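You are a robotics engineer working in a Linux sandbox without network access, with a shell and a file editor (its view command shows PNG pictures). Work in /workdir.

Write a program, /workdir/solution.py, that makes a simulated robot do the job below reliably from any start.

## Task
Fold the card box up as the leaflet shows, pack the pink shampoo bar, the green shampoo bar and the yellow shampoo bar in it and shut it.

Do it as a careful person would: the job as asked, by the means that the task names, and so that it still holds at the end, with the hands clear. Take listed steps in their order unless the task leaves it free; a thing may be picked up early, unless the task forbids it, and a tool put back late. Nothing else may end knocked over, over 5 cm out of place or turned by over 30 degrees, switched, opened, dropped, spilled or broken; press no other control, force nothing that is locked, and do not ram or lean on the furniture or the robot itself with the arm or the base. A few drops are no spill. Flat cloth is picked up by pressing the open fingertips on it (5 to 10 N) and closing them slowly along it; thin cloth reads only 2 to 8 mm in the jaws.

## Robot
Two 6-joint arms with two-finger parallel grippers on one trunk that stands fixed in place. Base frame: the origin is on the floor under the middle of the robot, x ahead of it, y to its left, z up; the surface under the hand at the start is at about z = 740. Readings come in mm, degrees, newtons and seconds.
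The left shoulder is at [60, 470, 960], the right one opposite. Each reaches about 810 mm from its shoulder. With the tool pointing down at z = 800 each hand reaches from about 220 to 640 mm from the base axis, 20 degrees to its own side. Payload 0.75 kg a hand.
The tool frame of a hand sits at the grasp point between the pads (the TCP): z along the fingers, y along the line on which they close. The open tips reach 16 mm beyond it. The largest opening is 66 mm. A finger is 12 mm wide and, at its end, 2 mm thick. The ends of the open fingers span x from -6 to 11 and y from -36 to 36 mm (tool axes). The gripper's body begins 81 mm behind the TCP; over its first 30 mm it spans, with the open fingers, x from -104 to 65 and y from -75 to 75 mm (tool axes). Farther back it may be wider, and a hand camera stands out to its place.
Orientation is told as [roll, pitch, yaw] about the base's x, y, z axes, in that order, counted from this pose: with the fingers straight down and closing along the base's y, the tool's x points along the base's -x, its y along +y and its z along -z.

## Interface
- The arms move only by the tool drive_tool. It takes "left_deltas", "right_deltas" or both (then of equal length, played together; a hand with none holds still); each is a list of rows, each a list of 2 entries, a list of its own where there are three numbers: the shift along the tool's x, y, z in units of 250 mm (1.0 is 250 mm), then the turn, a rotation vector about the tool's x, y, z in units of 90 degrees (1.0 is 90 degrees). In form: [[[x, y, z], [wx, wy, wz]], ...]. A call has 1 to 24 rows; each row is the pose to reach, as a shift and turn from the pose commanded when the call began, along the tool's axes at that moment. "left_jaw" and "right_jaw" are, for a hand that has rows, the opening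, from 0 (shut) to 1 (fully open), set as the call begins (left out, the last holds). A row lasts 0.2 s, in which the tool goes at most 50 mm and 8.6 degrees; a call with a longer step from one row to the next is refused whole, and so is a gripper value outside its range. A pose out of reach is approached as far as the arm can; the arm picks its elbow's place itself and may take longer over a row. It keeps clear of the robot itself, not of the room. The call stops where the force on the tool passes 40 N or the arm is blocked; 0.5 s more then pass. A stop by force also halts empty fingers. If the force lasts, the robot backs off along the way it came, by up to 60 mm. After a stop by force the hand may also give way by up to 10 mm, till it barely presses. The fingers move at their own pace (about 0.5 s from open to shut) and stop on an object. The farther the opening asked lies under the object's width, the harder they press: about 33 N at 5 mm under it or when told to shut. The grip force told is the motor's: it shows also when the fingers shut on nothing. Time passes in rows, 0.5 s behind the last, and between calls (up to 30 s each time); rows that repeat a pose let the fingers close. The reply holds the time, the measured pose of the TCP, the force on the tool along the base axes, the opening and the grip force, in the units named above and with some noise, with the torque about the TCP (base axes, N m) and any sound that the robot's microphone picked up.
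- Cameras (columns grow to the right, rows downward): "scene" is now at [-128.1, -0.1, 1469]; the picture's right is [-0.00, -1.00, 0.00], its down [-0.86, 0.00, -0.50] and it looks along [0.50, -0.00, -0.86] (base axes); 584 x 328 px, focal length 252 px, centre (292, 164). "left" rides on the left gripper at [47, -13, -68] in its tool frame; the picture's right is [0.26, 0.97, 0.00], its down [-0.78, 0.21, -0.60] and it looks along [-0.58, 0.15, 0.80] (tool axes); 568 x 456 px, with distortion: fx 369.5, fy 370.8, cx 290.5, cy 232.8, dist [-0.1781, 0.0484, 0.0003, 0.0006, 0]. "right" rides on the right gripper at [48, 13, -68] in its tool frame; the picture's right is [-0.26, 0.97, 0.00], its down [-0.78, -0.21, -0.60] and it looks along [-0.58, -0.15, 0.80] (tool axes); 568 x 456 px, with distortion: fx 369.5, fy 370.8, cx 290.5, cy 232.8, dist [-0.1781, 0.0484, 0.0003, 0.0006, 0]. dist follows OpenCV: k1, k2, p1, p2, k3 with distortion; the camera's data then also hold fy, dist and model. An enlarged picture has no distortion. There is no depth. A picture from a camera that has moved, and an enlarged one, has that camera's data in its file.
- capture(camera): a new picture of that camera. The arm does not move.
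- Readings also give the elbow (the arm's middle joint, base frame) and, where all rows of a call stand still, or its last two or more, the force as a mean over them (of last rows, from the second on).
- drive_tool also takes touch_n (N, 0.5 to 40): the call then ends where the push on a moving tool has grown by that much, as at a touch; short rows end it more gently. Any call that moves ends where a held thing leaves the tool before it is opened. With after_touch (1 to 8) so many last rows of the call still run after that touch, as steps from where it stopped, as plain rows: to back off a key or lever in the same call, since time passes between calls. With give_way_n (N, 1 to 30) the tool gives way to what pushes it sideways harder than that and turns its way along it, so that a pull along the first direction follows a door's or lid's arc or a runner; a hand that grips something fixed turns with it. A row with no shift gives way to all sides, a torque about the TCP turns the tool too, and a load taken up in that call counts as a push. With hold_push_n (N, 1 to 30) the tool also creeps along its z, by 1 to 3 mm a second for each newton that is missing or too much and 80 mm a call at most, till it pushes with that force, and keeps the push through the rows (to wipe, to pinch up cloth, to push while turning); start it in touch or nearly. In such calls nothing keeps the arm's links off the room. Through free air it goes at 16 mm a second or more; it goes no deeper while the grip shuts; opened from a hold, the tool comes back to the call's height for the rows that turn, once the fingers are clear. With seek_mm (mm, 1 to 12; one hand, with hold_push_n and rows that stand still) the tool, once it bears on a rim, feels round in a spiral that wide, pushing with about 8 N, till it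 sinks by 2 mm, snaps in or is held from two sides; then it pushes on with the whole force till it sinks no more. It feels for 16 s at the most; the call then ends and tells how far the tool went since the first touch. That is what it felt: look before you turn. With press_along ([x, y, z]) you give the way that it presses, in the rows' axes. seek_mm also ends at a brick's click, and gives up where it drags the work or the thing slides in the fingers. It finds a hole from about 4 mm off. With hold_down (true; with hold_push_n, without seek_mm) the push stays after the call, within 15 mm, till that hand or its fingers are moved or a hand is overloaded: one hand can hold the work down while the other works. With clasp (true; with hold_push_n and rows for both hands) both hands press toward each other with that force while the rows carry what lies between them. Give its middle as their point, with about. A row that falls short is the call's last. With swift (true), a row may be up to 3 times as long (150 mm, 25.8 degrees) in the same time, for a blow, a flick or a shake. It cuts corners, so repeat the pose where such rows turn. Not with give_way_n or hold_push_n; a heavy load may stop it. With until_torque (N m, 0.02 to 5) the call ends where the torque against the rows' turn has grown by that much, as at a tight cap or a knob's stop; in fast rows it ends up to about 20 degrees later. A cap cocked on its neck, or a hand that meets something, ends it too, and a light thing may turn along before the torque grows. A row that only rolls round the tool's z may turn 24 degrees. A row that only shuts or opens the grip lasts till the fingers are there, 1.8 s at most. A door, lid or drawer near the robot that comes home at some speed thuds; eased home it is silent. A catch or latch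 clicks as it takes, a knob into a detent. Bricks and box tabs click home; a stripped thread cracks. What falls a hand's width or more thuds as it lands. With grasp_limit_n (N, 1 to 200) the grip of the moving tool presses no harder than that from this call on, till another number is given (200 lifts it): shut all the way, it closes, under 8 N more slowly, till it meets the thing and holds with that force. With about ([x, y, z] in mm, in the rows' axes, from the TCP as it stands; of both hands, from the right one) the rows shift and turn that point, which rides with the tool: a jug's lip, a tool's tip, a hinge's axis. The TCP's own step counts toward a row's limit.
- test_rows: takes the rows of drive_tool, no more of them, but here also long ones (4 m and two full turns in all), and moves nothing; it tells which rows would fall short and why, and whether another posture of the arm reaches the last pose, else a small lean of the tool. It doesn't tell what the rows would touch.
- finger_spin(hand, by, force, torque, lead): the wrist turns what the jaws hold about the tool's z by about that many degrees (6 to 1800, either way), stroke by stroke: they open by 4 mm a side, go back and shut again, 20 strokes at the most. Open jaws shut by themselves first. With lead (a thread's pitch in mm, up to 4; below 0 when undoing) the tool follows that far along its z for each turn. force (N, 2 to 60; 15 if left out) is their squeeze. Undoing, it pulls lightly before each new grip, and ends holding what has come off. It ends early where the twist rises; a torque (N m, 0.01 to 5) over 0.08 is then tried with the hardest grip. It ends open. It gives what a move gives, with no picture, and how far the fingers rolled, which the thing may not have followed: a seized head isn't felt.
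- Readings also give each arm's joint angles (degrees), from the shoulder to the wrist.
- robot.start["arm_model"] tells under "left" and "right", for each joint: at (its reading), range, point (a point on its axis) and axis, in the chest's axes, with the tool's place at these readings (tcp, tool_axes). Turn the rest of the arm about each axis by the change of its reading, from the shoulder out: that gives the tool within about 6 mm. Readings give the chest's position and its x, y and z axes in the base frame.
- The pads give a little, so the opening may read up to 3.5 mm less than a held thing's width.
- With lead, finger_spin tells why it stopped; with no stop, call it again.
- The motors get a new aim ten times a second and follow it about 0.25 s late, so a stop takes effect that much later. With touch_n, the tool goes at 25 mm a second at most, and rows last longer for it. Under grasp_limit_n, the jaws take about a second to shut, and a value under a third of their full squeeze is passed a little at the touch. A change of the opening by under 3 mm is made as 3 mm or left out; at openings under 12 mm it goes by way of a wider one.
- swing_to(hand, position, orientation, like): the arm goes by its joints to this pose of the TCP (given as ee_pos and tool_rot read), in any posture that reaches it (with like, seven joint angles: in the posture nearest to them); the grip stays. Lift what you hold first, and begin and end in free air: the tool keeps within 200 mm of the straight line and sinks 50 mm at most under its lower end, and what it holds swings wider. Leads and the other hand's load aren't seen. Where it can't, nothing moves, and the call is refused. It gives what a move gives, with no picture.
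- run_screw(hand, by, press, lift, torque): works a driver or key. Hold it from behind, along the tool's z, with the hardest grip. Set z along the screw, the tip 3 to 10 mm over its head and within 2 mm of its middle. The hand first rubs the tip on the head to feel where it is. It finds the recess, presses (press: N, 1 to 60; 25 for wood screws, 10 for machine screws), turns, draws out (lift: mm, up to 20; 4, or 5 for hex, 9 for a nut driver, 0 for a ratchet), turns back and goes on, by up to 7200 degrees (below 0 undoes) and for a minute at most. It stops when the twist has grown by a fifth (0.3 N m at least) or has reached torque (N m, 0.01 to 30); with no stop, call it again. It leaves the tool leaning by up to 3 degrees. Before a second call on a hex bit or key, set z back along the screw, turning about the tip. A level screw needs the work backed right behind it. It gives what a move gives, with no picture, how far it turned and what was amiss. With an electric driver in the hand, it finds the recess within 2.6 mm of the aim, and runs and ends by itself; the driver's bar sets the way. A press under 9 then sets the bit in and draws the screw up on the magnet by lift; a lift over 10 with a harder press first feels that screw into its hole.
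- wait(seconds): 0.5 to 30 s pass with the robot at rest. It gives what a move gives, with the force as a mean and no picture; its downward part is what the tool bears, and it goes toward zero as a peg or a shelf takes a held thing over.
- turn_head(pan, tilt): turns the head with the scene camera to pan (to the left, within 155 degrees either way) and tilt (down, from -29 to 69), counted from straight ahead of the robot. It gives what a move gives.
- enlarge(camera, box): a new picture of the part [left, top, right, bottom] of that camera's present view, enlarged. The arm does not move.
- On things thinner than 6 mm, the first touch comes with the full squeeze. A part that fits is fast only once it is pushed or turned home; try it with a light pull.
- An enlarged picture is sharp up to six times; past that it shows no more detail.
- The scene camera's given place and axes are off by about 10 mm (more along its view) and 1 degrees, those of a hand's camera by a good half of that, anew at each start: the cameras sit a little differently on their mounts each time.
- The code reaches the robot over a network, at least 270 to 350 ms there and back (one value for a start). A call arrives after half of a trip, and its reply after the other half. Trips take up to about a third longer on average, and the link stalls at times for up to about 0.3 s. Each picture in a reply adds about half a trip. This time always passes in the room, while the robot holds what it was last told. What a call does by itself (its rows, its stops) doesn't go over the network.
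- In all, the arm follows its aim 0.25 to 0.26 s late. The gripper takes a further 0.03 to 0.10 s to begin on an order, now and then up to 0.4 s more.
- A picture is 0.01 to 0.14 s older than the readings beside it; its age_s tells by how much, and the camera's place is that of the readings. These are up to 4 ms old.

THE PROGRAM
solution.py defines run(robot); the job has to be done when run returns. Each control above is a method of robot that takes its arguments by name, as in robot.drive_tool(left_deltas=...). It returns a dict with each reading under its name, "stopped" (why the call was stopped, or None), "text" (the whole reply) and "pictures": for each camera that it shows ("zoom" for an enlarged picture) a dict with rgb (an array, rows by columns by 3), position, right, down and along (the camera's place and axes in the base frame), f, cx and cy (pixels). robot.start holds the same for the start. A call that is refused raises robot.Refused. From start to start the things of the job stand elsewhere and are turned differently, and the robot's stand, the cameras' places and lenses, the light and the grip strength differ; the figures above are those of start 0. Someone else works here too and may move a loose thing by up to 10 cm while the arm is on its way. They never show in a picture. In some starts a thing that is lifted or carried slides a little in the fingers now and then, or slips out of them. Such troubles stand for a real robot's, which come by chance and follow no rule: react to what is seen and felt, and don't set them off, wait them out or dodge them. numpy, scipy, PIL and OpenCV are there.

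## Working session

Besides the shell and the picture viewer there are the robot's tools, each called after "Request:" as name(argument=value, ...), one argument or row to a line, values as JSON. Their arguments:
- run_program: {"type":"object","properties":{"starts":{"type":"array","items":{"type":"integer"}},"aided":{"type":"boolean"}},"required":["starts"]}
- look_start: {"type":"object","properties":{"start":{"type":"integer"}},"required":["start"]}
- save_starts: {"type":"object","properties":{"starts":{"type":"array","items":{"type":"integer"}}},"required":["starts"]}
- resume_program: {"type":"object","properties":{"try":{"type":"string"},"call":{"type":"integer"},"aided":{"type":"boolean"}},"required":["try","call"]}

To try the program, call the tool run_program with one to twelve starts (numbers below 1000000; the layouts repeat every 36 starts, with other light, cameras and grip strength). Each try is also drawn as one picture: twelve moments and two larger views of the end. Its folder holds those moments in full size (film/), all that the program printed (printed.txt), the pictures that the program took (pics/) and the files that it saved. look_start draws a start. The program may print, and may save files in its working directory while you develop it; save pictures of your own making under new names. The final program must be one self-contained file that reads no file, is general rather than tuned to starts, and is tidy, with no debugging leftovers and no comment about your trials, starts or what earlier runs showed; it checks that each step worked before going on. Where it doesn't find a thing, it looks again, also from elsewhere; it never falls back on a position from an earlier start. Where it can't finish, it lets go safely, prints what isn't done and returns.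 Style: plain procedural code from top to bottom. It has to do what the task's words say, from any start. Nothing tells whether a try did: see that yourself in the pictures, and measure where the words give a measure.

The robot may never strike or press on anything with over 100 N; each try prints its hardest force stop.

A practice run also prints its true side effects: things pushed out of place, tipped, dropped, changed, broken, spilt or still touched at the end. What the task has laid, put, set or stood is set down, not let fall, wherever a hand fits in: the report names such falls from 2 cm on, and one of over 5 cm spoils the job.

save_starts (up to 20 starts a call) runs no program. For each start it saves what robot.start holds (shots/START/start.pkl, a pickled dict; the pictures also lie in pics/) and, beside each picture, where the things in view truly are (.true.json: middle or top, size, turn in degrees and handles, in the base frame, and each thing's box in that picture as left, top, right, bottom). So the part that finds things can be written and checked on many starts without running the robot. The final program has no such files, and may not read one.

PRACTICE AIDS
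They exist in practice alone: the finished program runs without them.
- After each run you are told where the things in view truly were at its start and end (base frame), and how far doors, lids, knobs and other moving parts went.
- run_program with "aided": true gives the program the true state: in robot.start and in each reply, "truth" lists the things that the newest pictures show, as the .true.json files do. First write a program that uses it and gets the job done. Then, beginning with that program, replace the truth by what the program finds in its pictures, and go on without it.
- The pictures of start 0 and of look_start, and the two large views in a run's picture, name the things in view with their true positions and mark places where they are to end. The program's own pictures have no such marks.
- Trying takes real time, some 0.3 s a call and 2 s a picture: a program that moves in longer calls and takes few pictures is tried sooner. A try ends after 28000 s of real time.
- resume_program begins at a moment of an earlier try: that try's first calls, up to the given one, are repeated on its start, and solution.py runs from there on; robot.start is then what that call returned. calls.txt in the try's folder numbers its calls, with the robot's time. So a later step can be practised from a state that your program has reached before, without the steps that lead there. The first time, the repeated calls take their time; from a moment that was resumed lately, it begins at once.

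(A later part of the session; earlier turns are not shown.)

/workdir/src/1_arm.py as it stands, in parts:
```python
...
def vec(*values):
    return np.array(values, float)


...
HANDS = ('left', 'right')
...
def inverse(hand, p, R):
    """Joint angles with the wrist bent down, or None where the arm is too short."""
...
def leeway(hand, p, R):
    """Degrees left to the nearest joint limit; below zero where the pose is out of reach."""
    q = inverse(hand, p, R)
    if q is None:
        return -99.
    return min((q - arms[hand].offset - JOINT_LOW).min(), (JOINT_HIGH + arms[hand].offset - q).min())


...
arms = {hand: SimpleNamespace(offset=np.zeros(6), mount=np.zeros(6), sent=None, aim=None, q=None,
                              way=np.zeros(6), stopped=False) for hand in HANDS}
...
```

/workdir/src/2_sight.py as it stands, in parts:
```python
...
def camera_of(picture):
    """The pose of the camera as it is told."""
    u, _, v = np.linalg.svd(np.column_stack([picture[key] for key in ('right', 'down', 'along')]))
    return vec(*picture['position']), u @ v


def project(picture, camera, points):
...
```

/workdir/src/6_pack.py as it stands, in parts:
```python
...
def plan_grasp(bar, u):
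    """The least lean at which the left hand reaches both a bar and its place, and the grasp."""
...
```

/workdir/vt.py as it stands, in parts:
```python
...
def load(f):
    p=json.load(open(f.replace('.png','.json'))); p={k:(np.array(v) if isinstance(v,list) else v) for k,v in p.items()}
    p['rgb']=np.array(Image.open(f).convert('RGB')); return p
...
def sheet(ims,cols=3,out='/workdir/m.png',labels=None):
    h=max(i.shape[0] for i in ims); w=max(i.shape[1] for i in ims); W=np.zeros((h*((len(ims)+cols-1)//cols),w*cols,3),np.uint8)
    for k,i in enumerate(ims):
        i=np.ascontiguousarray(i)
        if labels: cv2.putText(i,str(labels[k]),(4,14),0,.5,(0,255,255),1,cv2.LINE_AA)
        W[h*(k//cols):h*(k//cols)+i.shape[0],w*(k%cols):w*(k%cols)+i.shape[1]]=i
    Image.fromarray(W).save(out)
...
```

```bash
cd /workdir; export OMP_NUM_THREADS=1 OPENBLAS_NUM_THREADS=1; cat t16.py; python3 t16.py 085_start17 696 708; python3 mv.py 085_start2 789 802 B L P box; sed -n 700,704p runs/085_start17/calls.txt | cut -c1-600; cat src/3_look.py
```

```text
from vt import *
L=pickle.load(open(glob.glob(f'runs/{sys.argv[1]}*')[0]+'/log.pkl','rb')); a,b=map(int,sys.argv[2:4])
for e in L:
    if e['kind']=='move' and a<=e['n']<=b: print(e['n'],e['who'],'q',e['q'].round(),'F',e['F'],'push',np.round(e['push']))
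701 glance:865 q [ -1.  24. 104.  30.  44. -79.] F [-7.1, 0.1, 2.2] push [0. 0. 0.]
704 let_go:1795 q [ -2.  26. 101.  29.  47. -75.] F [-7.0, 0.3, -2.1] push [0. 0. 0.]
705 let_go:1796 q [ -3.  17.  97.  25.  59. -69.] F [-0.1, -0.7, -4.5] push [0. 0. 0.]
707 let_go:1798 q [ -0. -20. 116.  -0.  84.   0.] F [6.7, 1.5, 1.9] push [0. 0. 0.]
789 l pin_front:1423   tip   -0  -66 112.8 err  -0  -1 -0.4 w  8.2 f  0 B 11 L nan P nan box -5 -9 1 t0
790 l pin_front:1424   tip   -0  -67  55.9 err  -0  -2 -2.2 w  8.2 f  0 B 11 L nan P nan box -5 -9 1 t0
791 l pin_front:1425   tip   -0  -66  50.7 err  -0  -1 -0.5 w  6.8 f  0 B 11 L nan P nan box -4 -8 1 t0
792 r bring_lid_o:1739 tip    1  258 159.0 err   1   1 -1.8 w 66.0 f  0 B nan L 27 P 65 box -4 -8 1 t0
794 l let_go:1795      tip  -17  -75  61.4 err  -4   1 10.6 w 22.8 f  1 B nan L 70 P 65 box -24 -23 2 t2
795 l let_go:1796      tip  -27 -108 134.0 err -14  -7  8.6 w 23.1 f  3 B nan L 70 P 65 box -32 -86 4 t29
797 l let_go:1798      tip  -24 -107 248.4 err   2   1 -2.3 w 22.4 f  0 B nan L 69 P 65 box -41 -128 3 t68
798 l let_go:1798      tip    5 -521 274.8 err   1  -0  0.8 w 66.0 f  0 B nan L nan P nan box -13 -536 71 t158
799 r let_go:1795      tip   -8   -3 185.7 err   4  -3 10.4 w 66.0 f  0 B nan L nan P nan box -13 -536 71 t158
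800 r let_go:1796      tip   -8   22 264.0 err   3  -2 13.2 w 66.0 f  0 B nan L nan P nan box -13 -536 71 t158
802 r let_go:1798      tip   25  420 275.5 err   2   0  1.5 w 66.0 f  0 B nan L nan P nan box -13 -536 71 t158
700 1583.3 s enlarge
701 1587.0 s drive_tool
702 1587.3 s capture
703 1588.8 s drive_tool
704 1590.3 s drive_tool


# ---------------------------------------------------------------- looking

LENS = {'left': (vec(47, -13, -68), unit((-.58, .15, .8))), 'right': (vec(48, 13, -68), unit((-.58, -.15, .8)))}
PLATE = [(1, 0, 0, 180), (0, 0, 1, 836), (0, 0, -1, -810)]
OUTLINE = np.array([(u, v, CARD) for *_, outline in PANELS.values() for u, v in outline])
OUTLINE_PANEL = np.array([k for k, (*_, outline) in enumerate(PANELS.values()) for _ in outline])


def spread(place=(0, 0, 0), camera=(0, 0, 0, 0, 0, 0), creases=0):
    return np.r_[place, camera, 0, np.zeros(len(NAMES) - 1) + creases]


def corners(p, yaw):
    """All corners of the box as it is folded now, were it to stand at this place."""
    return p + placed(folded(box.angle), OUTLINE_PANEL, OUTLINE) @ rot(UP * yaw).T


def scene_picture(points, margin):
    """An enlarged picture from the head that shows these points and a margin round them."""
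    around = [points + vec(x, y, 0) * margin for x in (-1, 1) for y in (-1, 1)]
    pixels = project(rig.scene, rig.scene_pose, np.vstack(around))
    size = vec(*rig.scene['rgb'].shape[1::-1])
    half = size / 2 * min(1, (np.ptp(pixels, axis=0) / size).max())
    middle = np.clip((pixels.min(0) + pixels.max(0)) / 2, half, size - half)
    reply = call('enlarge', camera='scene', box=[int(x) for x in np.r_[middle - half, middle + half]])
    return prepare(reply['pictures']['zoom'], [(rig.scene_pose, PLATE)])


def finger(side, opening):
    """A finger's wedge in the tool frame, a little enlarged."""
    return [(0, 0, 1, TIP + 1), (1, 0, .3, 11.5), (-1, 0, .3, 11.5),
            (0, -side, -.1, -opening / 2), (0, side, .45, opening / 2 + 10.5)]


def hand_picture(hand):
    """A picture from a hand, with the joint readings and the camera's told place on the gripper."""
    picture = call('capture', camera=hand)['pictures'][hand]
    (p, R), (at, facing), arm = read_pose(hand), camera_of(picture), arms[hand]
    picture = {**picture, 'hand': hand, 'joints': read_joints(hand), 'mount': ((at - p) @ R, R.T @ facing)}
    mount = (picture['mount'][0] + arm.mount[:3], rot(arm.mount[3:]) @ picture['mount'][1])
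    return prepare(picture, [(hand_camera(picture, arm.offset, arm.mount), PLATE)]
                   + [(mount, finger(side, width(hand))) for side in (1, -1)])


def hand_camera(picture, offset, mount):
    p, R = forward(picture['hand'], picture['joints'] + offset)[:2]
    at, facing = picture['mount']
    return p + R @ (at + mount[:3]), R @ rot(mount[3:]) @ facing


def view_of(hand, target, R, distance):
    """The pose from which the hand's camera looks straight at a target."""
    at, along = LENS[hand]
    return target - R @ (at + along * distance), R


def find_blank():
    """Find the flat blank anywhere before the robot, from the head alone."""
    for pan, tilt in ((0, 58), (-15, 52), (15, 64)):
        call('turn_head', pan=pan, tilt=tilt)
        rig.scene = call('capture', camera='scene')['pictures']['scene']
        rig.scene_pose = camera_of(rig.scene)
        box.p = vec(380, -130, TABLE)
        picture = scene_picture(box.p + np.array([(0, 250, 0), (0, -300, 0)]), 260)
        box.p, box.yaw = search(picture, rig.scene_pose, 260, np.arange(0, 360, 3.), cell=4.)
        fit = blank_from_head((15, 15, 15, 1, 1, 1))
        if fit:
            return fit
    raise Trouble('the blank was not found')


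def blank_from_head(camera_spread):
    picture = scene_picture(corners(box.p, box.yaw), 25)
    p, yaw = search(picture, rig.scene_pose, 24, box.yaw + np.arange(-4, 4.1))
    fit = refine(picture, rig.scene_pose, p, yaw, box.angle, spread((30, 30, 3), camera_spread))
    if fit and fit.quality > .55:
        box.p, box.yaw = fit.p, fit.yaw
        return fit
    return None


def calibration_views(hand, count=11):
    """Safe and well spread poses from which the hand's camera sees the blank."""
    chance, views = np.random.default_rng(0), []
    for _ in range(20000):
        target = on_box(chance.uniform(-80, 80), chance.uniform(-110, 200), 0)
        tipped = rot(rot(UP * chance.uniform(0, 360)) @ (chance.uniform(0, 45), 0, 0))
        p, R = view_of(hand, target, tipped @ rot(UP * chance.uniform(0, 360)) @ DOWN, chance.uniform(190, 270))
        if (R @ LENS[hand][1])[2] < -.72 and p[2] > TABLE + 100 and 280 < p[0] < 480 and leeway(hand, p, R) > 10:
            q = inverse(hand, p, R)
            if q[2] > 25 and abs(q[3]) < 80 and q[4] > 25 and abs(q[5]) < 150:
                views.append((q[5], (p, R)))
        if len(views) == count:
            break
    return [view for _, view in sorted(views, key=lambda view: view[0])]


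def sighting(picture, reach):
    """Where a hand's camera stood relative to the blank, and the weight of that measurement."""
    arm = arms[picture['hand']]
    camera = hand_camera(picture, arm.offset, arm.mount)
    p, yaw = search(picture, camera, reach, box.yaw + np.linspace(-1, 1, 11) * reach / 6)
    fit = refine(picture, in_box_frame(camera, p, yaw), np.zeros(3), 0, box.angle,
                 spread(camera=(30, 30, 30, 6, 6, 6)), reaches=(14, 10, 6, 4, 3, 3))
    if not fit or fit.quality < .55:
        return None
    doubt = np.linalg.inv(fit.information) + np.diag([.4, .4, .4, .01, .01, .01])
    return picture, fit.eye, np.linalg.cholesky(np.linalg.inv(doubt)).T


def fit_arms(sightings):
    """The joint offsets, camera mounts and place of the blank that explain all sightings."""
    usual = np.r_[np.tile([3] * 6 + [5] * 3 + [.8] * 3, 2), 40, 40, 4]

    def misfit(x):
        errors = [x / usual]
        for picture, eye, weight in sightings:
            own = x[:24].reshape(2, 2, 6)[HANDS.index(picture['hand'])]
            at, facing = in_box_frame(hand_camera(picture, *own), box.p + vec(*x[24:26], 0), box.yaw + x[26])
            errors.append(weight @ np.r_[at - eye[0], rotvec(facing @ eye[1].T)])
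        return np.concatenate(errors)

    x = np.zeros(27)
    for loss in ('soft_l1', 'cauchy'):
        x = least_squares(misfit, x, loss=loss, f_scale=2.5, x_scale=usual, max_nfev=25).x
    for hand, own in zip(HANDS, x[:24].reshape(2, 2, 6)):
        arms[hand].offset, arms[hand].mount = own
    errors = np.linalg.norm(misfit(x)[27:].reshape(-1, 6), axis=1)
    box.p, box.yaw = box.p + vec(*x[24:26], 0), box.yaw + x[26]
    return errors


def calibrate():
    """Measure both arms and all three cameras against the flat blank."""
    for _ in range(3):
        before = find_blank()
        pictures = []
        for hand in HANDS:
            for view in calibration_views(hand):
                travel(hand, view, hold=1)
                pictures.append(hand_picture(hand))
            park(hand)
        after = blank_from_head((15, 15, 15, 1, 1, 1))
        if not after or np.linalg.norm(after.eye[1].T @ after.eye[0] - before.eye[1].T @ before.eye[0]) > 6:
            continue
        for reach in (60, 20):
            sightings = list(filter(None, (sighting(picture, reach) for picture in pictures)))
            errors = fit_arms(sightings)
        good = [picture['hand'] for (picture, _, _), error in zip(sightings, errors) if error < 8]
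        for hand in HANDS:
            restart(hand, arms[hand].sent)
        if min(good.count(hand) for hand in HANDS) >= 6:
            R = rot(UP * box.yaw)
            rig.scene_pose = (box.p + R @ after.eye[0], R @ after.eye[1])
            return
    raise Trouble('the arms could not be measured against the blank')


def expect(options):
    """Note that some creases may have turned, to one of these sets of angles."""
    box.unsure = {names: guess for names, guess in box.unsure.items() if not set(names) & set(options[0])}
    box.unsure[tuple(options[0])] = SimpleNamespace(options=options, scores=0, doubt=np.inf)


def sweep(name, low, high):
    return [{name: angle} for angle in np.arange(low, high + 1., 2)]


def doubted():
    return [name for names in box.unsure for name in names]


def observe(picture, camera, places, place_spread, camera_spread):
    """Update the box from a picture, if it shows it well.  What several pictures show of a doubted
    crease adds up, and its angle is taken from the one that shows it best."""
    bent = hanging_on(doubted() + [name for name in NAMES if abs(box.angle[name]) > 5])
    loose = np.array([name in bent for name in NAMES[1:]])
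    fits = [refine(picture, camera, *place, box.angle, spread(place_spread, camera_spread, 1.5 * loose), doubted())
            for place in places]
    fit = max(filter(None, fits), key=lambda fit: fit.quality, default=None)
    if not fit or fit.quality < .45:
        return False
    angle, scores = dict(fit.angle), {}
    for names, guess in sorted(box.unsure.items(), key=lambda item: NAMES.index(item[0][0])):
        scores[names] = guess.scores + supports(picture, fit.eye, angle, guess.options)
        angle.update(guess.options[scores[names].argmax()])
    fit = refine(picture, camera, fit.p, fit.yaw, angle, spread(place_spread, camera_spread, 3 * loose), (), (4, 3, 3))
    if not fit or fit.doubt[:2].max() > 2:
        return False
    box.p, box.yaw = fit.p, fit.yaw
    for names, guess in list(box.unsure.items()):
        doubt, guess.scores = fit.doubt[9 + NAMES.index(names[0])], scores[names]
        if doubt < guess.doubt or abs(angle[names[0]] - box.angle[names[0]]) > 8:
            box.angle.update({name: fit.angle[name] for name in names})
            guess.doubt = doubt
        totals = np.array([list(shape.values()) for shape in guess.options]).cumsum(1)[:, [0, -1]]
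        rivals = np.abs(totals - totals[guess.scores.argmax()]).max(1) > 14
        if guess.scores.max() > guess.scores[rivals].max(initial=0) + 2 and guess.doubt < 1.2:
            del box.unsure[names]
    return True


def glance(hand, target, R, distance):
    """A picture of a target from a hand, and its camera; from nearer the shoulder if need be."""
    p = view_of(hand, target, R, distance)[0]
    p[2] = max(p[2], TABLE + 105)
    inward = unit((SHOULDER[hand] - p) * (1, 1, 0))
    views = [(p + inward * back + (out, 0, 0), R) for back in range(0, 121, 20) for out in (0, 40)]
    travel(hand, next((view for view in views if comfortable(hand, *view)), views[0]), jaw=OPEN, hold=1)
    return look_now(hand)


def look_now(hand):
    picture = hand_picture(hand)
    return picture, hand_camera(picture, arms[hand].offset, arms[hand].mount)


def seen_from_head(reach):
    picture = scene_picture(corners(box.p, box.yaw), reach)
    yaws = box.yaw + np.linspace(-1, 1, 2 * (reach // 10) + 5) * (4 + reach / 5)
    places = [search(picture, rig.scene_pose, reach, yaws, skip) for skip in {(), tuple(doubted())}]
    return observe(picture, rig.scene_pose, places + [(box.p, box.yaw)], (8, 8, 3), (.5, .5, .5, .02, .02, .02))


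def seen_from_hand(hand, target, R):
    return observe(*glance(hand, on_box(*target), R, 270), [(box.p, box.yaw)], (2.5, 2.5, 1), (.01, .01, 1.5, .3, .3, .01))


def look(*views):
    """Find the box from the head, farther afield if it is not where it was.  Creases that the head
    cannot make out are looked at with the right hand: from these views first, then from others."""
    park('right')
    if not (seen_from_head(20) or seen_from_head(130)):
        raise Trouble('the box is not seen as it should be')
    for target, R in views or [((0, 0, 20), rot(UP * turn) @ DOWN) for turn in (90, 10)]:
        if box.unsure:
            seen_from_hand('right', target, R)
    box.unsure = {}
    park('right')
```

```bash
cd /workdir; export OMP_NUM_THREADS=1 OPENBLAS_NUM_THREADS=1; cat vt.py | head -40; ls runs/085_start17/pics | tail -8; cat > t19.py <<'E'
from vt import *
L=pickle.load(open('runs/085_start17/log.pkl','rb'))
for e in L:
    if e['kind']=='move' and 699<=e['n']<=705: print(e['n'],e['who'],e['q'].round(),e['aim'][0].round(),e['aim'][1][:,2].round(2),e['aim'][1][:,0].round(2),e['read'].round(),e['offset'].round(1))
    if e['kind']=='pic' and e['n']==702:
        st=e['state']; vars(box).update(st['box']); vars(job).update(st['job'])
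        for h in HANDS: vars(arms[h]).update(st['arms'][h])
        bar=SimpleNamespace(p=vec(602,313,748),yaw=[t for t in e['bars'] if t['centre'][0]>580][0]['yaw'])
        lean,g=plan_grasp(bar,-55); print(lean,g[0],g[1][:,2],inverse('left',*g).round(),leeway('left',*g)); h=(g[0]-70*g[1][:,2],g[1]); print(inverse('left',*h).round())
        print({k:(v['centre'] if 'centre' in v else v.get('top'),v.get('size')) for k,v in e['T'].items() if 'now' not in v})
E
python3 t19.py; cat runs/085_start17/printed.txt
```

```text
"dev helpers: load the source parts into one namespace, load pictures, draw fits"
import json,pickle,glob,sys,time,os,re
import numpy as np
from PIL import Image
_src=''.join(open(f).read() for f in sorted(glob.glob('/workdir/src/[0-9]_*.py')))
exec(compile(_src,'src','exec'),globals())
warnings.simplefilter('ignore'); np.set_printoptions(precision=1,suppress=True,linewidth=200)
def load(f):
    p=json.load(open(f.replace('.png','.json'))); p={k:(np.array(v) if isinstance(v,list) else v) for k,v in p.items()}
    p['rgb']=np.array(Image.open(f).convert('RGB')); return p
def draw(p,fit=None,eye=None,angle=None,k=1):
    im=cv2.resize(p['rgb'],None,fx=k,fy=k,interpolation=cv2.INTER_CUBIC); im=np.uint8(np.clip(im*(190/np.percentile(im,97)),0,255))
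    m=fit.marks if fit else visible_marks(p,eye,angle,MARKS.kind>=0)
    for i,q in enumerate(m.pixel):
        c=(0,0,255) if not fit else (0,255,0) if m.index[i] in fit.matched else (255,0,0) if m.index[i] in fit.shown else (0,120,255)
        cv2.circle(im,(int((q[0]+.5)*k*16-8),int((q[1]+.5)*k*16-8)),16,c,-1,cv2.LINE_AA,4)
    return im
def sheet(ims,cols=3,out='/workdir/m.png',labels=None):
    h=max(i.shape[0] for i in ims); w=max(i.shape[1] for i in ims); W=np.zeros((h*((len(ims)+cols-1)//cols),w*cols,3),np.uint8)
    for k,i in enumerate(ims):
        i=np.ascontiguousarray(i)
        if labels: cv2.putText(i,str(labels[k]),(4,14),0,.5,(0,255,255),1,cv2.LINE_AA)
        W[h*(k//cols):h*(k//cols)+i.shape[0],w*(k%cols):w*(k%cols)+i.shape[1]]=i
    Image.fromarray(W).save(out)
TN={'front':'front wall','top':'wall top','inner':'inner wall','back':'back wall','lid':'lid','flap':'lid flap'}
for s,n in ((1,'right'),(-1,'left')):
    TN.update({('side',s):n+' side',('wing',s):n+' lid wing',('front ear',s):n+' front ear',('back ear',s):n+' back ear'})
import copy
def runlog(run):
    L=pickle.load(open(f'/workdir/runs/{run}/log.pkl','rb')); F=sorted((f for f in glob.glob(f'/workdir/runs/{run}/pics/*.png') if '/000_' not in f),key=lambda f:int(os.path.basename(f).split('_')[0]))
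    P=[e for e in L if e['kind']=='pic']
    for e,f in zip(P[::-1],F[::-1]): e['file']=f; assert e['cam'] in f
    return L
def restore(st):
    vars(box).update(copy.deepcopy(st['box'])); rig.scene_pose=st['scene_pose']
    for h in HANDS: vars(arms[h]).update(copy.deepcopy(st['arms'][h]))
def picof(run,e):
    global call
    rig.reading=e['reading']; p=load(e['file'])
    if e['cam'] in HANDS:
811_zoom.json
811_zoom.png
812_zoom.json
812_zoom.png
813_zoom.json
813_zoom.png
815_left.json
815_left.png
701 glance:865 [ -1.  24. 104.  30.  44. -79.] [517. 412. 845.] [ 0.2 -0.3 -0.9] [-0.5  0.8 -0.4] [ -1.  24. 104.  31.  42. -78.] [-0.8  0.1 -0.3 -0.   1.3 -2.4]
24 [598.7 318.6 770.6] [ 0.2 -0.4 -0.9] [  9.  46.  78.  28.  43. -69.] 23.776931405023284
[  7.  37.  83.  26.  48. -69.]
{'card box': ([333.0, -60.0, 741.0], [193.0, 143.0, 3.0]), 'shampoo bar': ([278.0, -58.0, 754.0], [50.0, 50.0, 22.0]), 'inside': ([333.0, -61.0, 743.0], [166.0, 106.0]), 'drying board': ([519.0, 272.0, 744.0], [110.0, 280.0, 8.0]), 'box leaflet': ([621.0, -143.0, 873.0], [420.0, 193.0, 265.0]), 'teal t-shirt': ([709.0, -688.0, 775.0], None), 'linen board': ([748.0, 650.0, 864.0], [220.0, 270.0, 8.0]), 'folded yellow t-shirt': ([751.0, 652.0, 878.0], [215.0, 244.0, 21.0])}
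704 let_go:1795 [ -2.  26. 101.  29.  47. -75.] [519. 414. 840.] [ 0.2 -0.3 -0.9] [-0.6  0.7 -0.4] [ -1.  26. 101.  29.  46. -72.] [-0.8  0.1 -0.3 -0.   1.3 -2.4]
705 let_go:1796 [ -3.  17.  97.  25.  59. -69.] [513. 426. 922.] [ 0.2 -0.3 -0.9] [-0.6  0.7 -0.4] [ -3.  16.  97.  25.  57. -68.] [-0.8  0.1 -0.3 -0.   1.3 -2.4]
Trying to pack the bars: the left hand was stopped: stopped in row 3 (left hand): the force on the tool passed its limit at 47 N (the readings are from after the stop); the commanded pose is now the measured one.
Trying to pack the bars: the left hand was stopped: stopped in row 3 (left hand): the force on the tool passed its limit at 58 N (the readings are from after the stop); the commanded pose is now the measured one.
Trying to pack the bars: the left hand was stopped: stopped in row 3 (left hand): the force on the tool passed its limit at 49 N (the readings are from after the stop); the commanded pose is now the measured one.
Trying to pack the bars: the left hand was stopped: stopped in row 3 (left hand): the force on the tool passed its limit at 60 N (the readings are from after the stop); the commanded pose is now the measured one.
Not done: pack the bars, shut the lid.
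```

```bash
cd /workdir; export OMP_NUM_THREADS=1; ls runs/085_start17/film; ls runs/085_start17/pics | head -5; python3 - <<'E'
from PIL import Image
import glob
a=Image.open('runs/085_start17/pics/000_scene.png').resize((1168,656)) if glob.glob('runs/085_start17/pics/000_scene.png') else None
f=sorted(glob.glob('runs/085_start17/film/*'))
print(f)
b=Image.open(f[-2]); print(b.size)
W=Image.new('RGB',(1168,656+b.size[1])); 
if a: W.paste(a,(0,0))
W.paste(b,(0,656)); W.save('m.png')
E
```

```text
00_0s.png
01_49s.png
02_96s.png
03_154s.png
04_244s.png
05_381s.png
06_595s.png
07_775s.png
08_957s.png
09_1120s.png
10_1382s.png
11_1654s.png
000_left.json
000_left.png
000_right.json
000_right.png
000_scene.json
['runs/085_start17/film/00_0s.png', 'runs/085_start17/film/01_49s.png', 'runs/085_start17/film/02_96s.png', 'runs/085_start17/film/03_154s.png', 'runs/085_start17/film/04_244s.png', 'runs/085_start17/film/05_381s.png', 'runs/085_start17/film/06_595s.png', 'runs/085_start17/film/07_775s.png', 'runs/085_start17/film/08_957s.png', 'runs/085_start17/film/09_1120s.png', 'runs/085_start17/film/10_1382s.png', 'runs/085_start17/film/11_1654s.png']
(640, 400)
```

View /workdir/m.png

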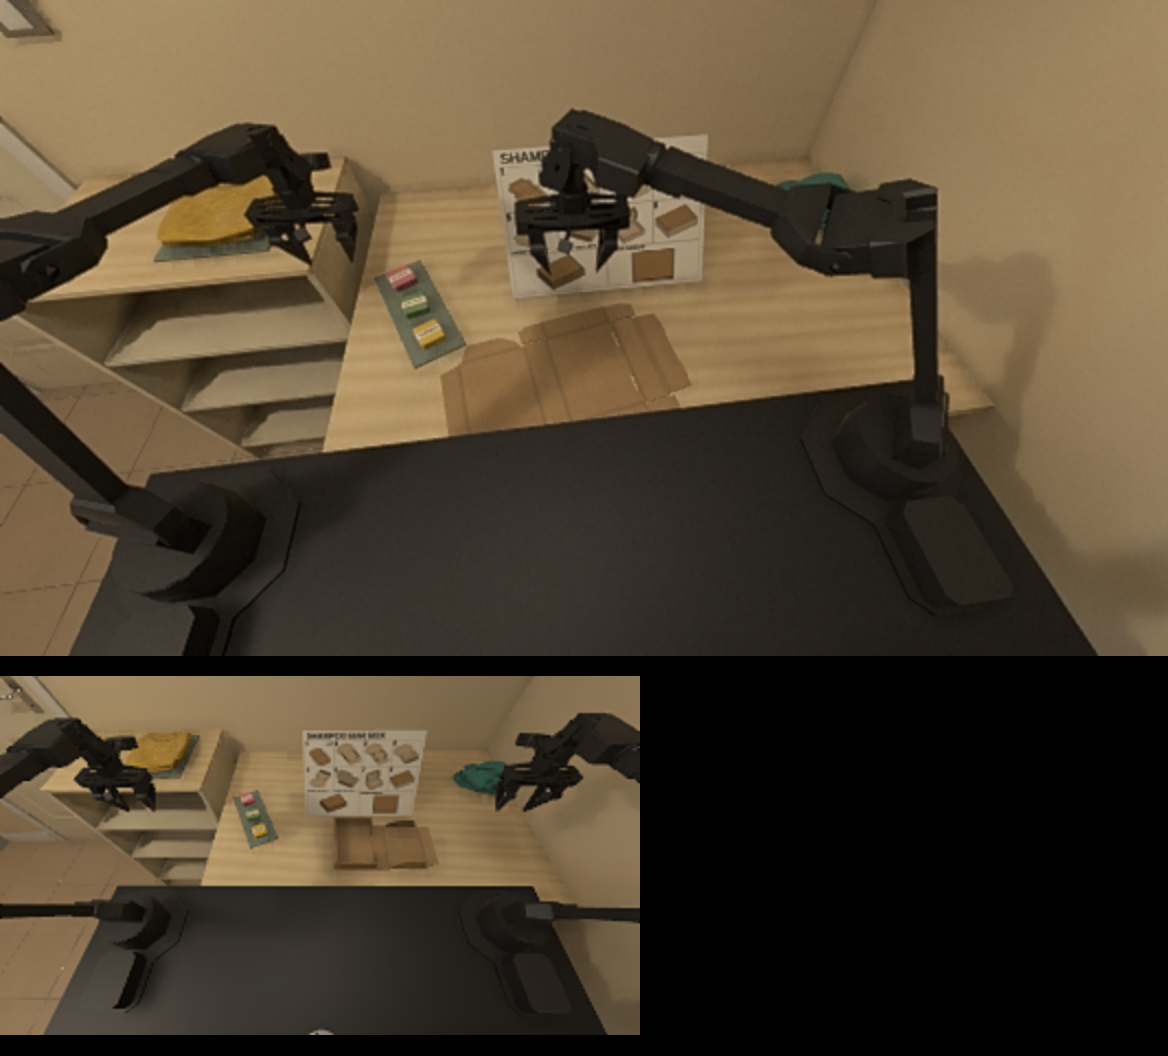

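```bash
cd /workdir; export OMP_NUM_THREADS=1; ls shots | wc -l; ls shots/17 shots/17/pics 2>/dev/null; python3 - <<'E'
import json,glob,numpy as np
for s in range(36):
    T={}; bars=[]
    for f in glob.glob(f'shots/{s}/pics/*.true.json')+glob.glob(f'shots/{s}/*.true.json'):
        d=json.load(open(f)); d=d if isinstance(d,list) else d.get('things',d)
        for t in d:
            if t['name']=='shampoo bar':
                if t['centre'] not in [b['centre'] for b in bars]: bars.append(t)
            else: T[t['name']]=t
    g=lambda n:(T[n].get('centre') or T[n].get('top'),T[n].get('yaw')) if n in T else None
    print(s,'bars',sorted([(round(b['centre'][0]),round(b['centre'][1])) for b in bars]),round(bars[0]['yaw']%90) if bars else '','linen',g('linen board'),[n for n in T if not n.startswith('card box') and n not in('linen board','inside','drying board','box leaflet')])
E
```

```text
36
shots/17:
pics
start.pkl

shots/17/pics:
000_left.json
000_left.png
000_left.true.json
000_right.json
000_right.png
000_right.true.json
000_scene.json
000_scene.png
000_scene.true.json
0 bars [(417, 258), (499, 220), (580, 182)] 71 linen None []
1 bars [(363, 98), (411, 175), (459, 251)] 64 linen None []
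2 bars [(391, 273), (431, 192), (470, 111)] 32 linen None []
3 bars [(390, 241), (474, 209), (558, 176)] 75 linen None []
4 bars [(429, 245), (518, 232), (607, 220)] 88 linen None []
5 bars [(344, 89), (428, 122), (511, 155)] 28 linen None []
6 bars [(352, 307), (440, 285), (527, 263)] 82 linen None []
7 bars [(560, 63), (561, 153), (562, 243)] 5 linen None []
8 bars [(300, 353), (386, 325), (471, 297)] 78 linen None []
9 bars [(404, 105), (420, 193), (437, 281)] 85 linen None []
10 bars [(442, 337), (482, 256), (522, 176)] 32 linen None []
11 bars [(366, 210), (448, 248), (530, 286)] 31 linen None []
12 bars [(347, 200), (436, 215), (525, 230)] 16 linen None []
13 bars [(413, 175), (495, 212), (577, 248)] 30 linen None []
14 bars [(418, 128), (502, 161), (586, 194)] 28 linen None []
15 bars [(377, 173), (467, 179), (556, 186)] 10 linen None []
16 bars [(424, 297), (431, 208), (439, 118)] 11 linen None []
17 bars [(437, 236), (519, 272), (601, 309)] 30 linen None []
18 bars [(421, 279), (497, 231), (574, 184)] 64 linen None []
19 bars [(373, 159), (395, 71), (418, -16)] 20 linen None []
20 bars [(339, 404), (428, 394), (517, 384)] 0 linen None []
21 bars [(421, 220), (501, 259), (582, 299)] 32 linen None []
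22 bars [(404, 287), (422, 199), (440, 111)] 17 linen None []
23 bars [(324, 155), (414, 165), (503, 175)] 13 linen None []
24 bars [(353, 190), (436, 225), (519, 261)] 29 linen None []
25 bars [(439, 281), (525, 255), (611, 228)] 79 linen None []
26 bars [(335, 283), (425, 279), (515, 274)] 3 linen None []
27 bars [(336, 258), (340, 348), (343, 438)] 4 linen None []
28 bars [(529, 119), (549, 207), (568, 295)] 83 linen None []
29 bars [(355, 88), (414, 156), (473, 224)] 55 linen None []
30 bars [(437, 122), (516, 165), (596, 208)] 34 linen None []
31 bars [(480, 88), (569, 104), (657, 119)] 16 linen None []
32 bars [(418, 261), (445, 175), (471, 89)] 23 linen None []
33 bars [(459, 127), (548, 136), (638, 146)] 12 linen None []
34 bars [(358, 161), (441, 194), (525, 228)] 28 linen None []
35 bars [(324, 204), (369, 282), (414, 360)] 66 linen None []
```

```bash
cd /workdir; export OMP_NUM_THREADS=1; python3 - <<'E'
from vt import *
ims=[];lab=[]
for s in (17,20,21,27,35,8,10,28,11,6,0,26,25,24,2,16,18,22):
    p=load(f'shots/{s}/pics/000_scene.png'); im=p['rgb'][0:260,0:390]; ims.append(np.uint8(np.clip(im*(200/np.percentile(im,97)),0,255))); lab.append(s)
sheet(ims,4,labels=lab)
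E
```

```text
(no output)
```

View /workdir/m.png

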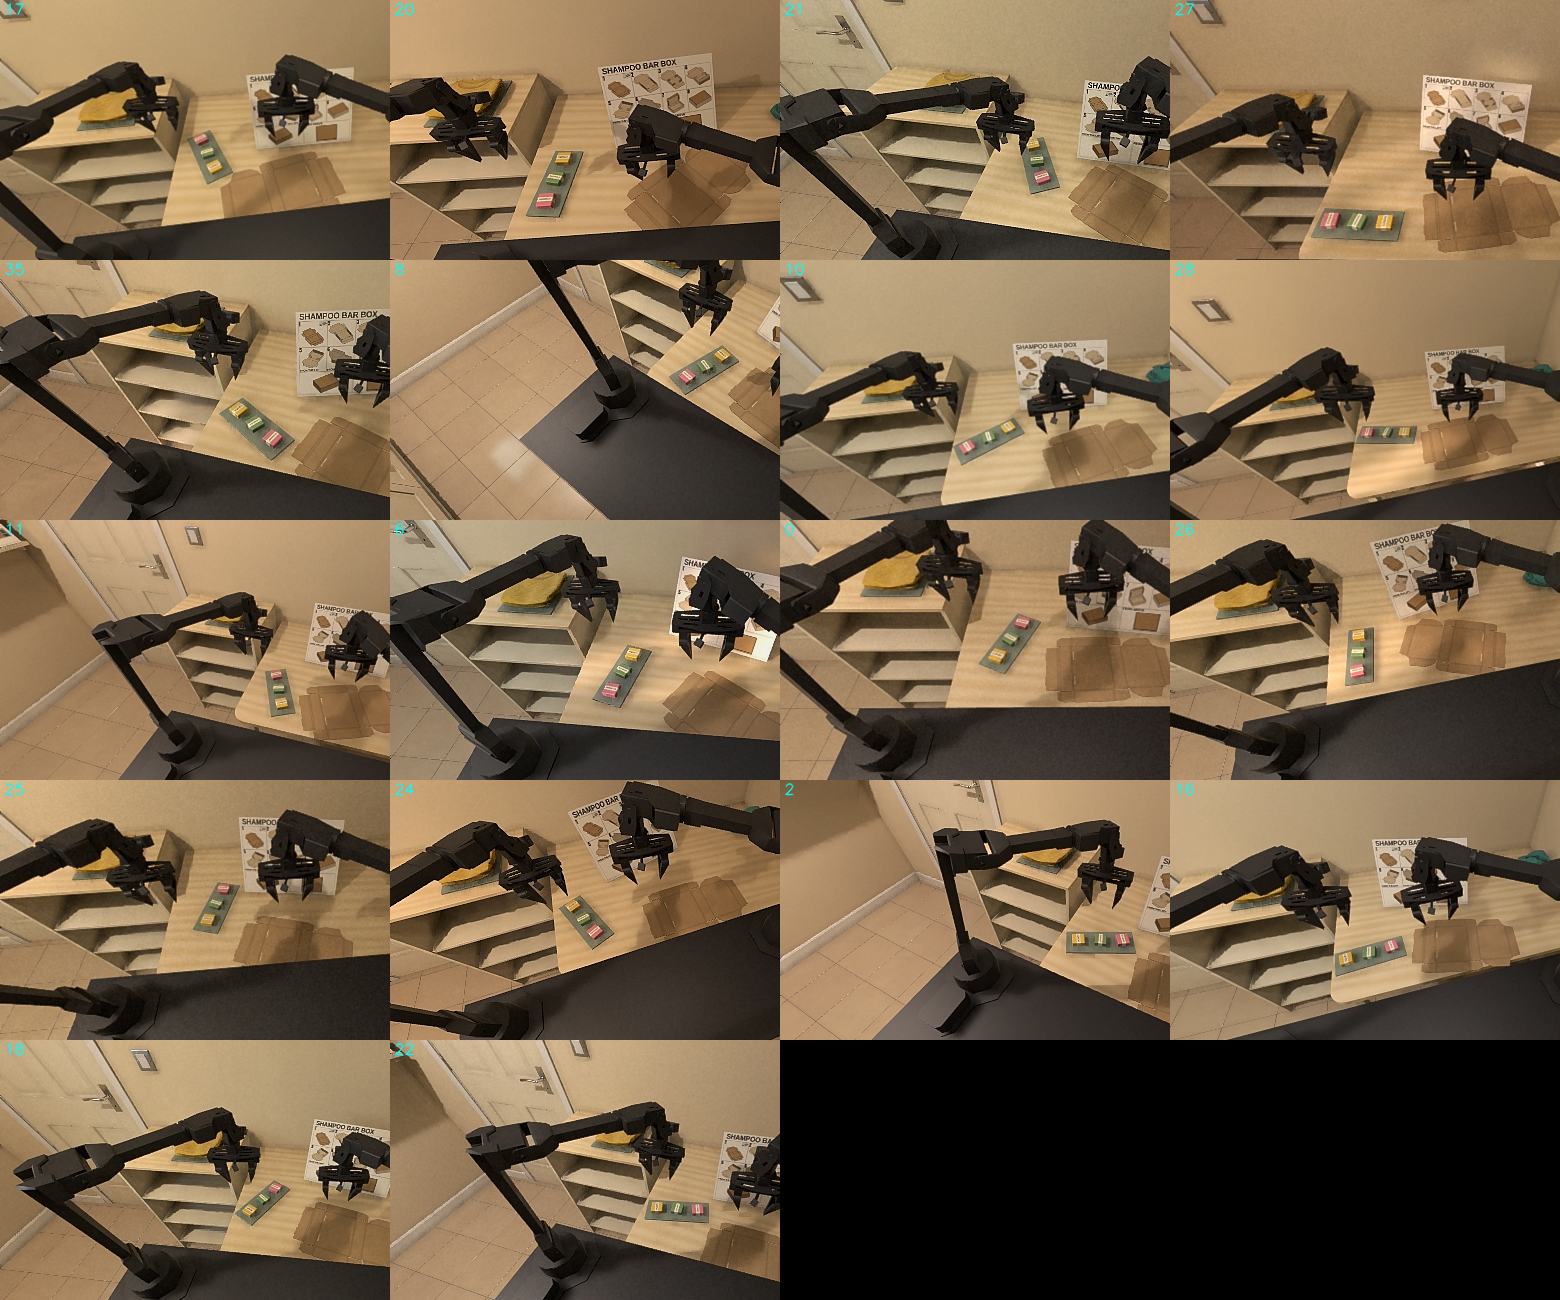

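```bash
cd /workdir; export OMP_NUM_THREADS=1; python3 - <<'E'
from vt import *
for r in sorted(glob.glob('runs/08[345]*/log.pkl')):
    L=pickle.load(open(r,'rb')); T={}
    for e in L:
        if 'T' in e:
            for k,v in e['T'].items(): T.setdefault(k,v)
    print(r[5:-8],[(k[:5],T[k]['centre'],T[k].get('yaw')) for k in('linen board','teal t-shirt','box leaflet','drying board') if k in T])
ims=[];lab=[]
for s in (17,20,21,35,28,11,24,26,27):
    p=load(f'shots/{s}/pics/000_scene.png'); cam=camera_of(p)
    b=[t for t in json.load(open(f'shots/{s}/pics/000_scene.true.json')) if t['name']=='shampoo bar'] 
    c=project(p,cam,np.array([[520,430,860.]]))[0]; x0,y0=int(c[0])-60,int(c[1])-50
    im=cv2.resize(p['rgb'][max(0,y0):y0+110,x0:x0+130],None,fx=4,fy=4,interpolation=cv2.INTER_CUBIC); im=np.uint8(np.clip(im*(220/np.percentile(im,97)),0,255)); y0=max(0,y0)
    for x in range(400,701,50):
        for y in range(300,601,50):
            q=(project(p,cam,np.array([[x,y,860.]]))[0]-(x0,y0)+.5)*4
            cv2.circle(im,(int(q[0]),int(q[1])),3 if (x,y)==(500,400) else 1,(255,0,0) if x==500 or y==400 else (0,0,255),-1)
    ims.append(im); lab.append(s)
sheet(ims,3,labels=lab)
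E
```

```text
083_start0 [('box l', [646.0, -211.0, 873.0], -97.0), ('dryin', [499.0, 220.0, 744.0], 65.0)]
083_start12 [('box l', [706.0, -103.0, 873.0], -95.0), ('dryin', [436.0, 215.0, 744.0], 100.0)]
083_start15 [('dryin', [467.0, 179.0, 744.0], -86.0)]
083_start22 [('box l', [640.0, -146.0, 873.0], -87.0), ('dryin', [422.0, 199.0, 744.0], 11.0)]
084_start1 [('linen', [748.0, 600.0, 864.0], -90.0), ('teal ', [709.0, -739.0, 775.0], None), ('box l', [628.0, -239.0, 873.0], -97.0), ('dryin', [411.0, 175.0, 744.0], 148.0)]
084_start15 [('box l', [775.0, 11.0, 873.0], -79.0), ('dryin', [467.0, 179.0, 744.0], -86.0)]
084_start17 [('teal ', [709.0, -688.0, 775.0], None), ('box l', [614.0, -144.0, 873.0], -91.0), ('dryin', [519.0, 272.0, 744.0], 114.0)]
084_start28 [('linen', [848.0, 600.0, 864.0], -90.0), ('box l', [761.0, -248.0, 873.0], -94.0), ('dryin', [549.0, 207.0, 744.0], 167.0)]
084_start31 [('box l', [677.0, -230.0, 873.0], -83.0), ('dryin', [569.0, 104.0, 744.0], -80.0)]
084_start33 [('box l', [745.0, -209.0, 873.0], -80.0), ('dryin', [548.0, 136.0, 744.0], 96.0)]
084_start7 [('box l', [708.0, -289.0, 873.0], -94.0), ('dryin', [561.0, 153.0, 744.0], -1.0)]
084_start8 [('teal ', [759.0, -588.0, 775.0], None), ('box l', [729.0, 24.0, 873.0], -105.0), ('dryin', [386.0, 325.0, 744.0], -108.0)]
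085_start10 [('teal ', [759.0, -688.0, 775.0], None), ('box l', [720.0, -94.0, 873.0], -94.0), ('dryin', [482.0, 256.0, 744.0], -154.0)]
085_start11 [('box l', [768.0, -43.0, 873.0], -93.0), ('dryin', [448.0, 248.0, 744.0], 115.0)]
085_start17 [('linen', [748.0, 650.0, 864.0], -90.0), ('teal ', [709.0, -688.0, 775.0], None), ('box l', [614.0, -144.0, 873.0], -91.0), ('dryin', [519.0, 272.0, 744.0], 114.0)]
085_start2 [('teal ', [709.0, -739.0, 775.0], None), ('box l', [688.0, -128.0, 873.0], -85.0), ('dryin', [431.0, 192.0, 744.0], 26.0)]
085_start28 [('box l', [761.0, -248.0, 873.0], -94.0), ('dryin', [549.0, 207.0, 744.0], 167.0)]
085_start3 [('box l', [692.0, -170.0, 873.0], -102.0), ('dryin', [474.0, 209.0, 744.0], -111.0)]
085_start31 [('box l', [677.0, -230.0, 873.0], -83.0), ('dryin', [569.0, 104.0, 744.0], -80.0)]
085_start4 [('box l', [817.0, -78.0, 873.0], -93.0), ('dryin', [518.0, 232.0, 744.0], -98.0)]
085_start5 [('linen', [748.0, 550.0, 864.0], -90.0), ('box l', [712.0, -183.0, 873.0], -95.0), ('dryin', [428.0, 122.0, 744.0], -68.0)]
085_start6 [('teal ', [709.0, -639.0, 775.0], None), ('box l', [700.0, -89.0, 873.0], -108.0), ('dryin', [440.0, 285.0, 744.0], -104.0)]
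085_start8 [('teal ', [759.0, -588.0, 775.0], None), ('box l', [729.0, 24.0, 873.0], -105.0), ('dryin', [386.0, 325.0, 744.0], -108.0)]
085_start9 [('box l', [778.0, -110.0, 873.0], -89.0), ('dryin', [420.0, 193.0, 744.0], -11.0)]Traceback (most recent call last):
  File "<stdin>", line 11, in <module>
TypeError: string indices must be integers, not 'str'
```

View /workdir/m.png

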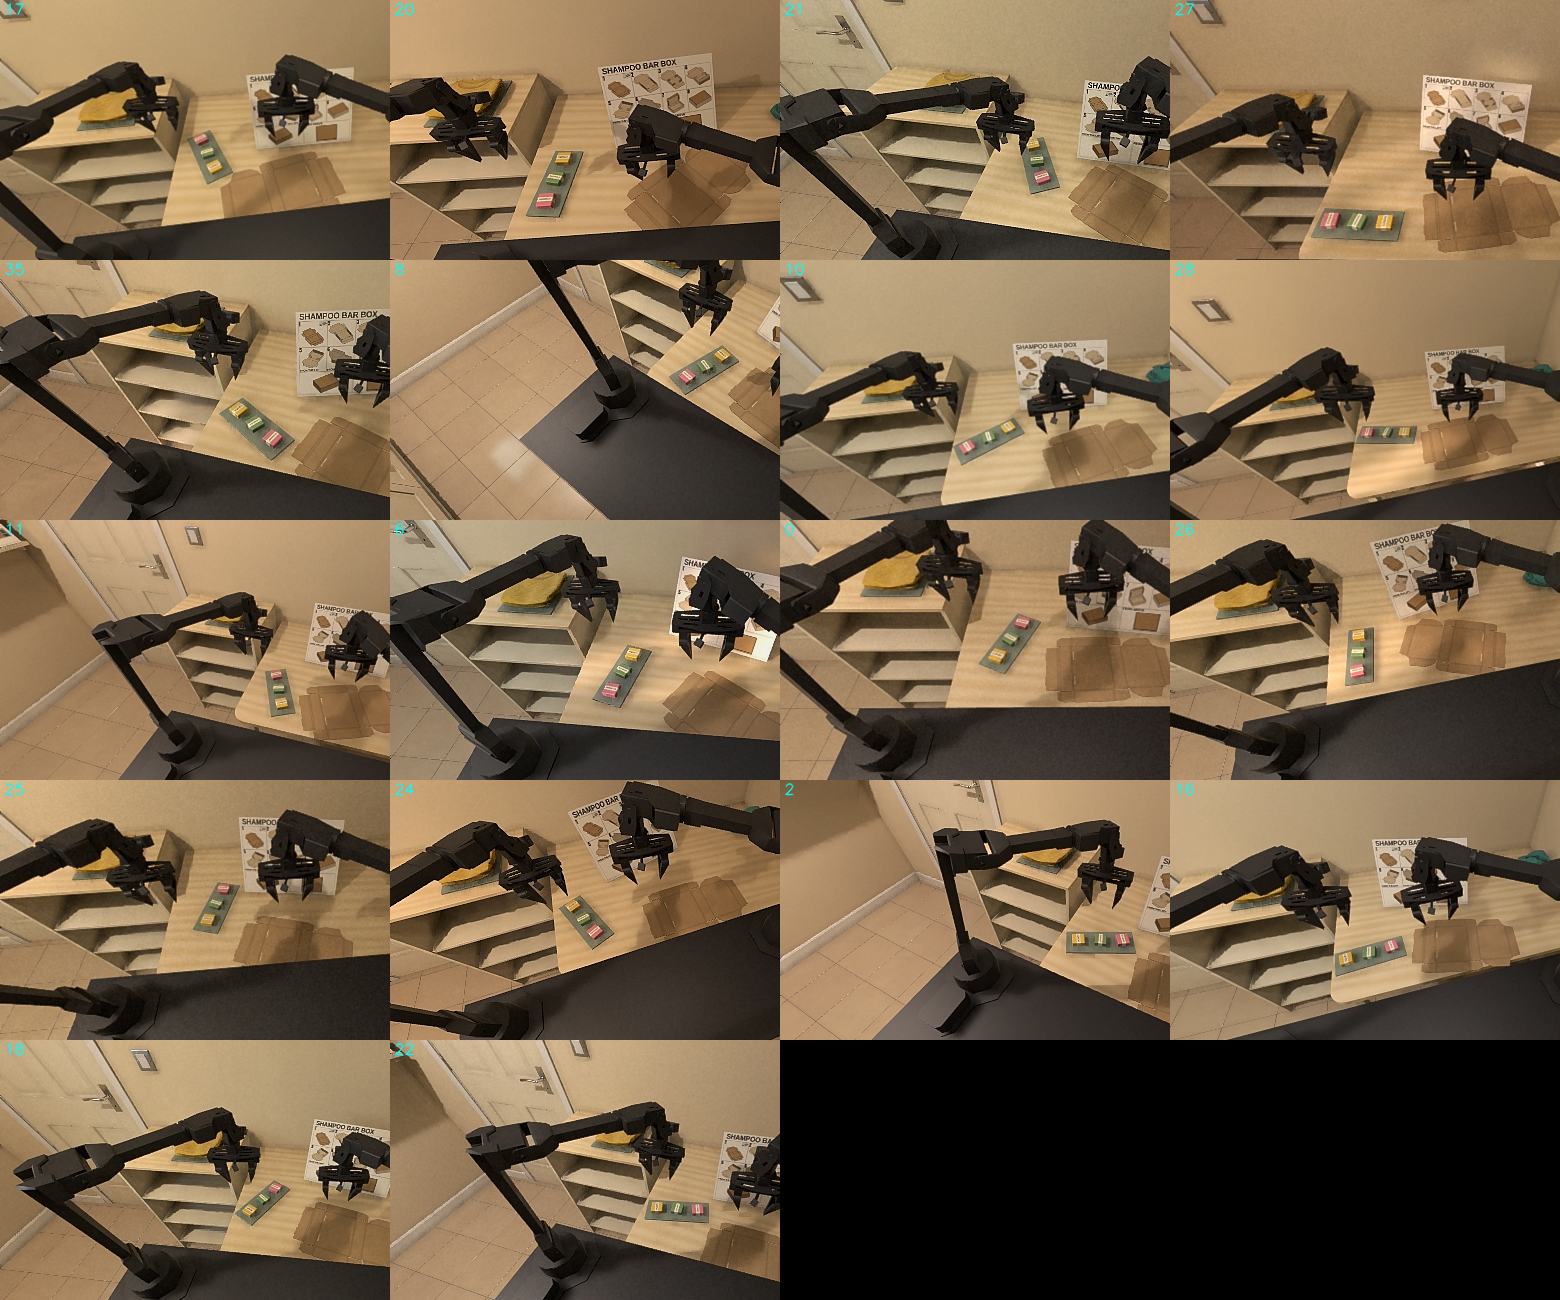

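```bash
cd /workdir; export OMP_NUM_THREADS=1; python3 - <<'E'
from vt import *
ims=[];lab=[]
for s in (17,20,21,35,28,11,24,26,25):
    p=load(f'shots/{s}/pics/000_scene.png'); cam=camera_of(p)
    c=project(p,cam,np.array([[540,430,860.]]))[0]; x0,y0=int(c[0])-55,int(c[1])-45
    im=cv2.resize(p['rgb'][max(0,y0):y0+90,x0:x0+110],None,fx=4,fy=4,interpolation=cv2.INTER_CUBIC); im=np.uint8(np.clip(im*(220/np.percentile(im,97)),0,255)); y0=max(0,y0)
    for x in range(400,701,50):
        for y in range(300,601,50):
            q=(project(p,cam,np.array([[x,y,860.]]))[0]-(x0,y0)+.5)*4
            cv2.circle(im,(int(q[0]),int(q[1])),4 if (x,y)==(500,400) else 2,(255,0,0) if x==500 or y==400 else (0,0,255),-1)
    ims.append(im); lab.append(s)
sheet(ims,3,labels=lab)
E
```

```text
(no output)
```

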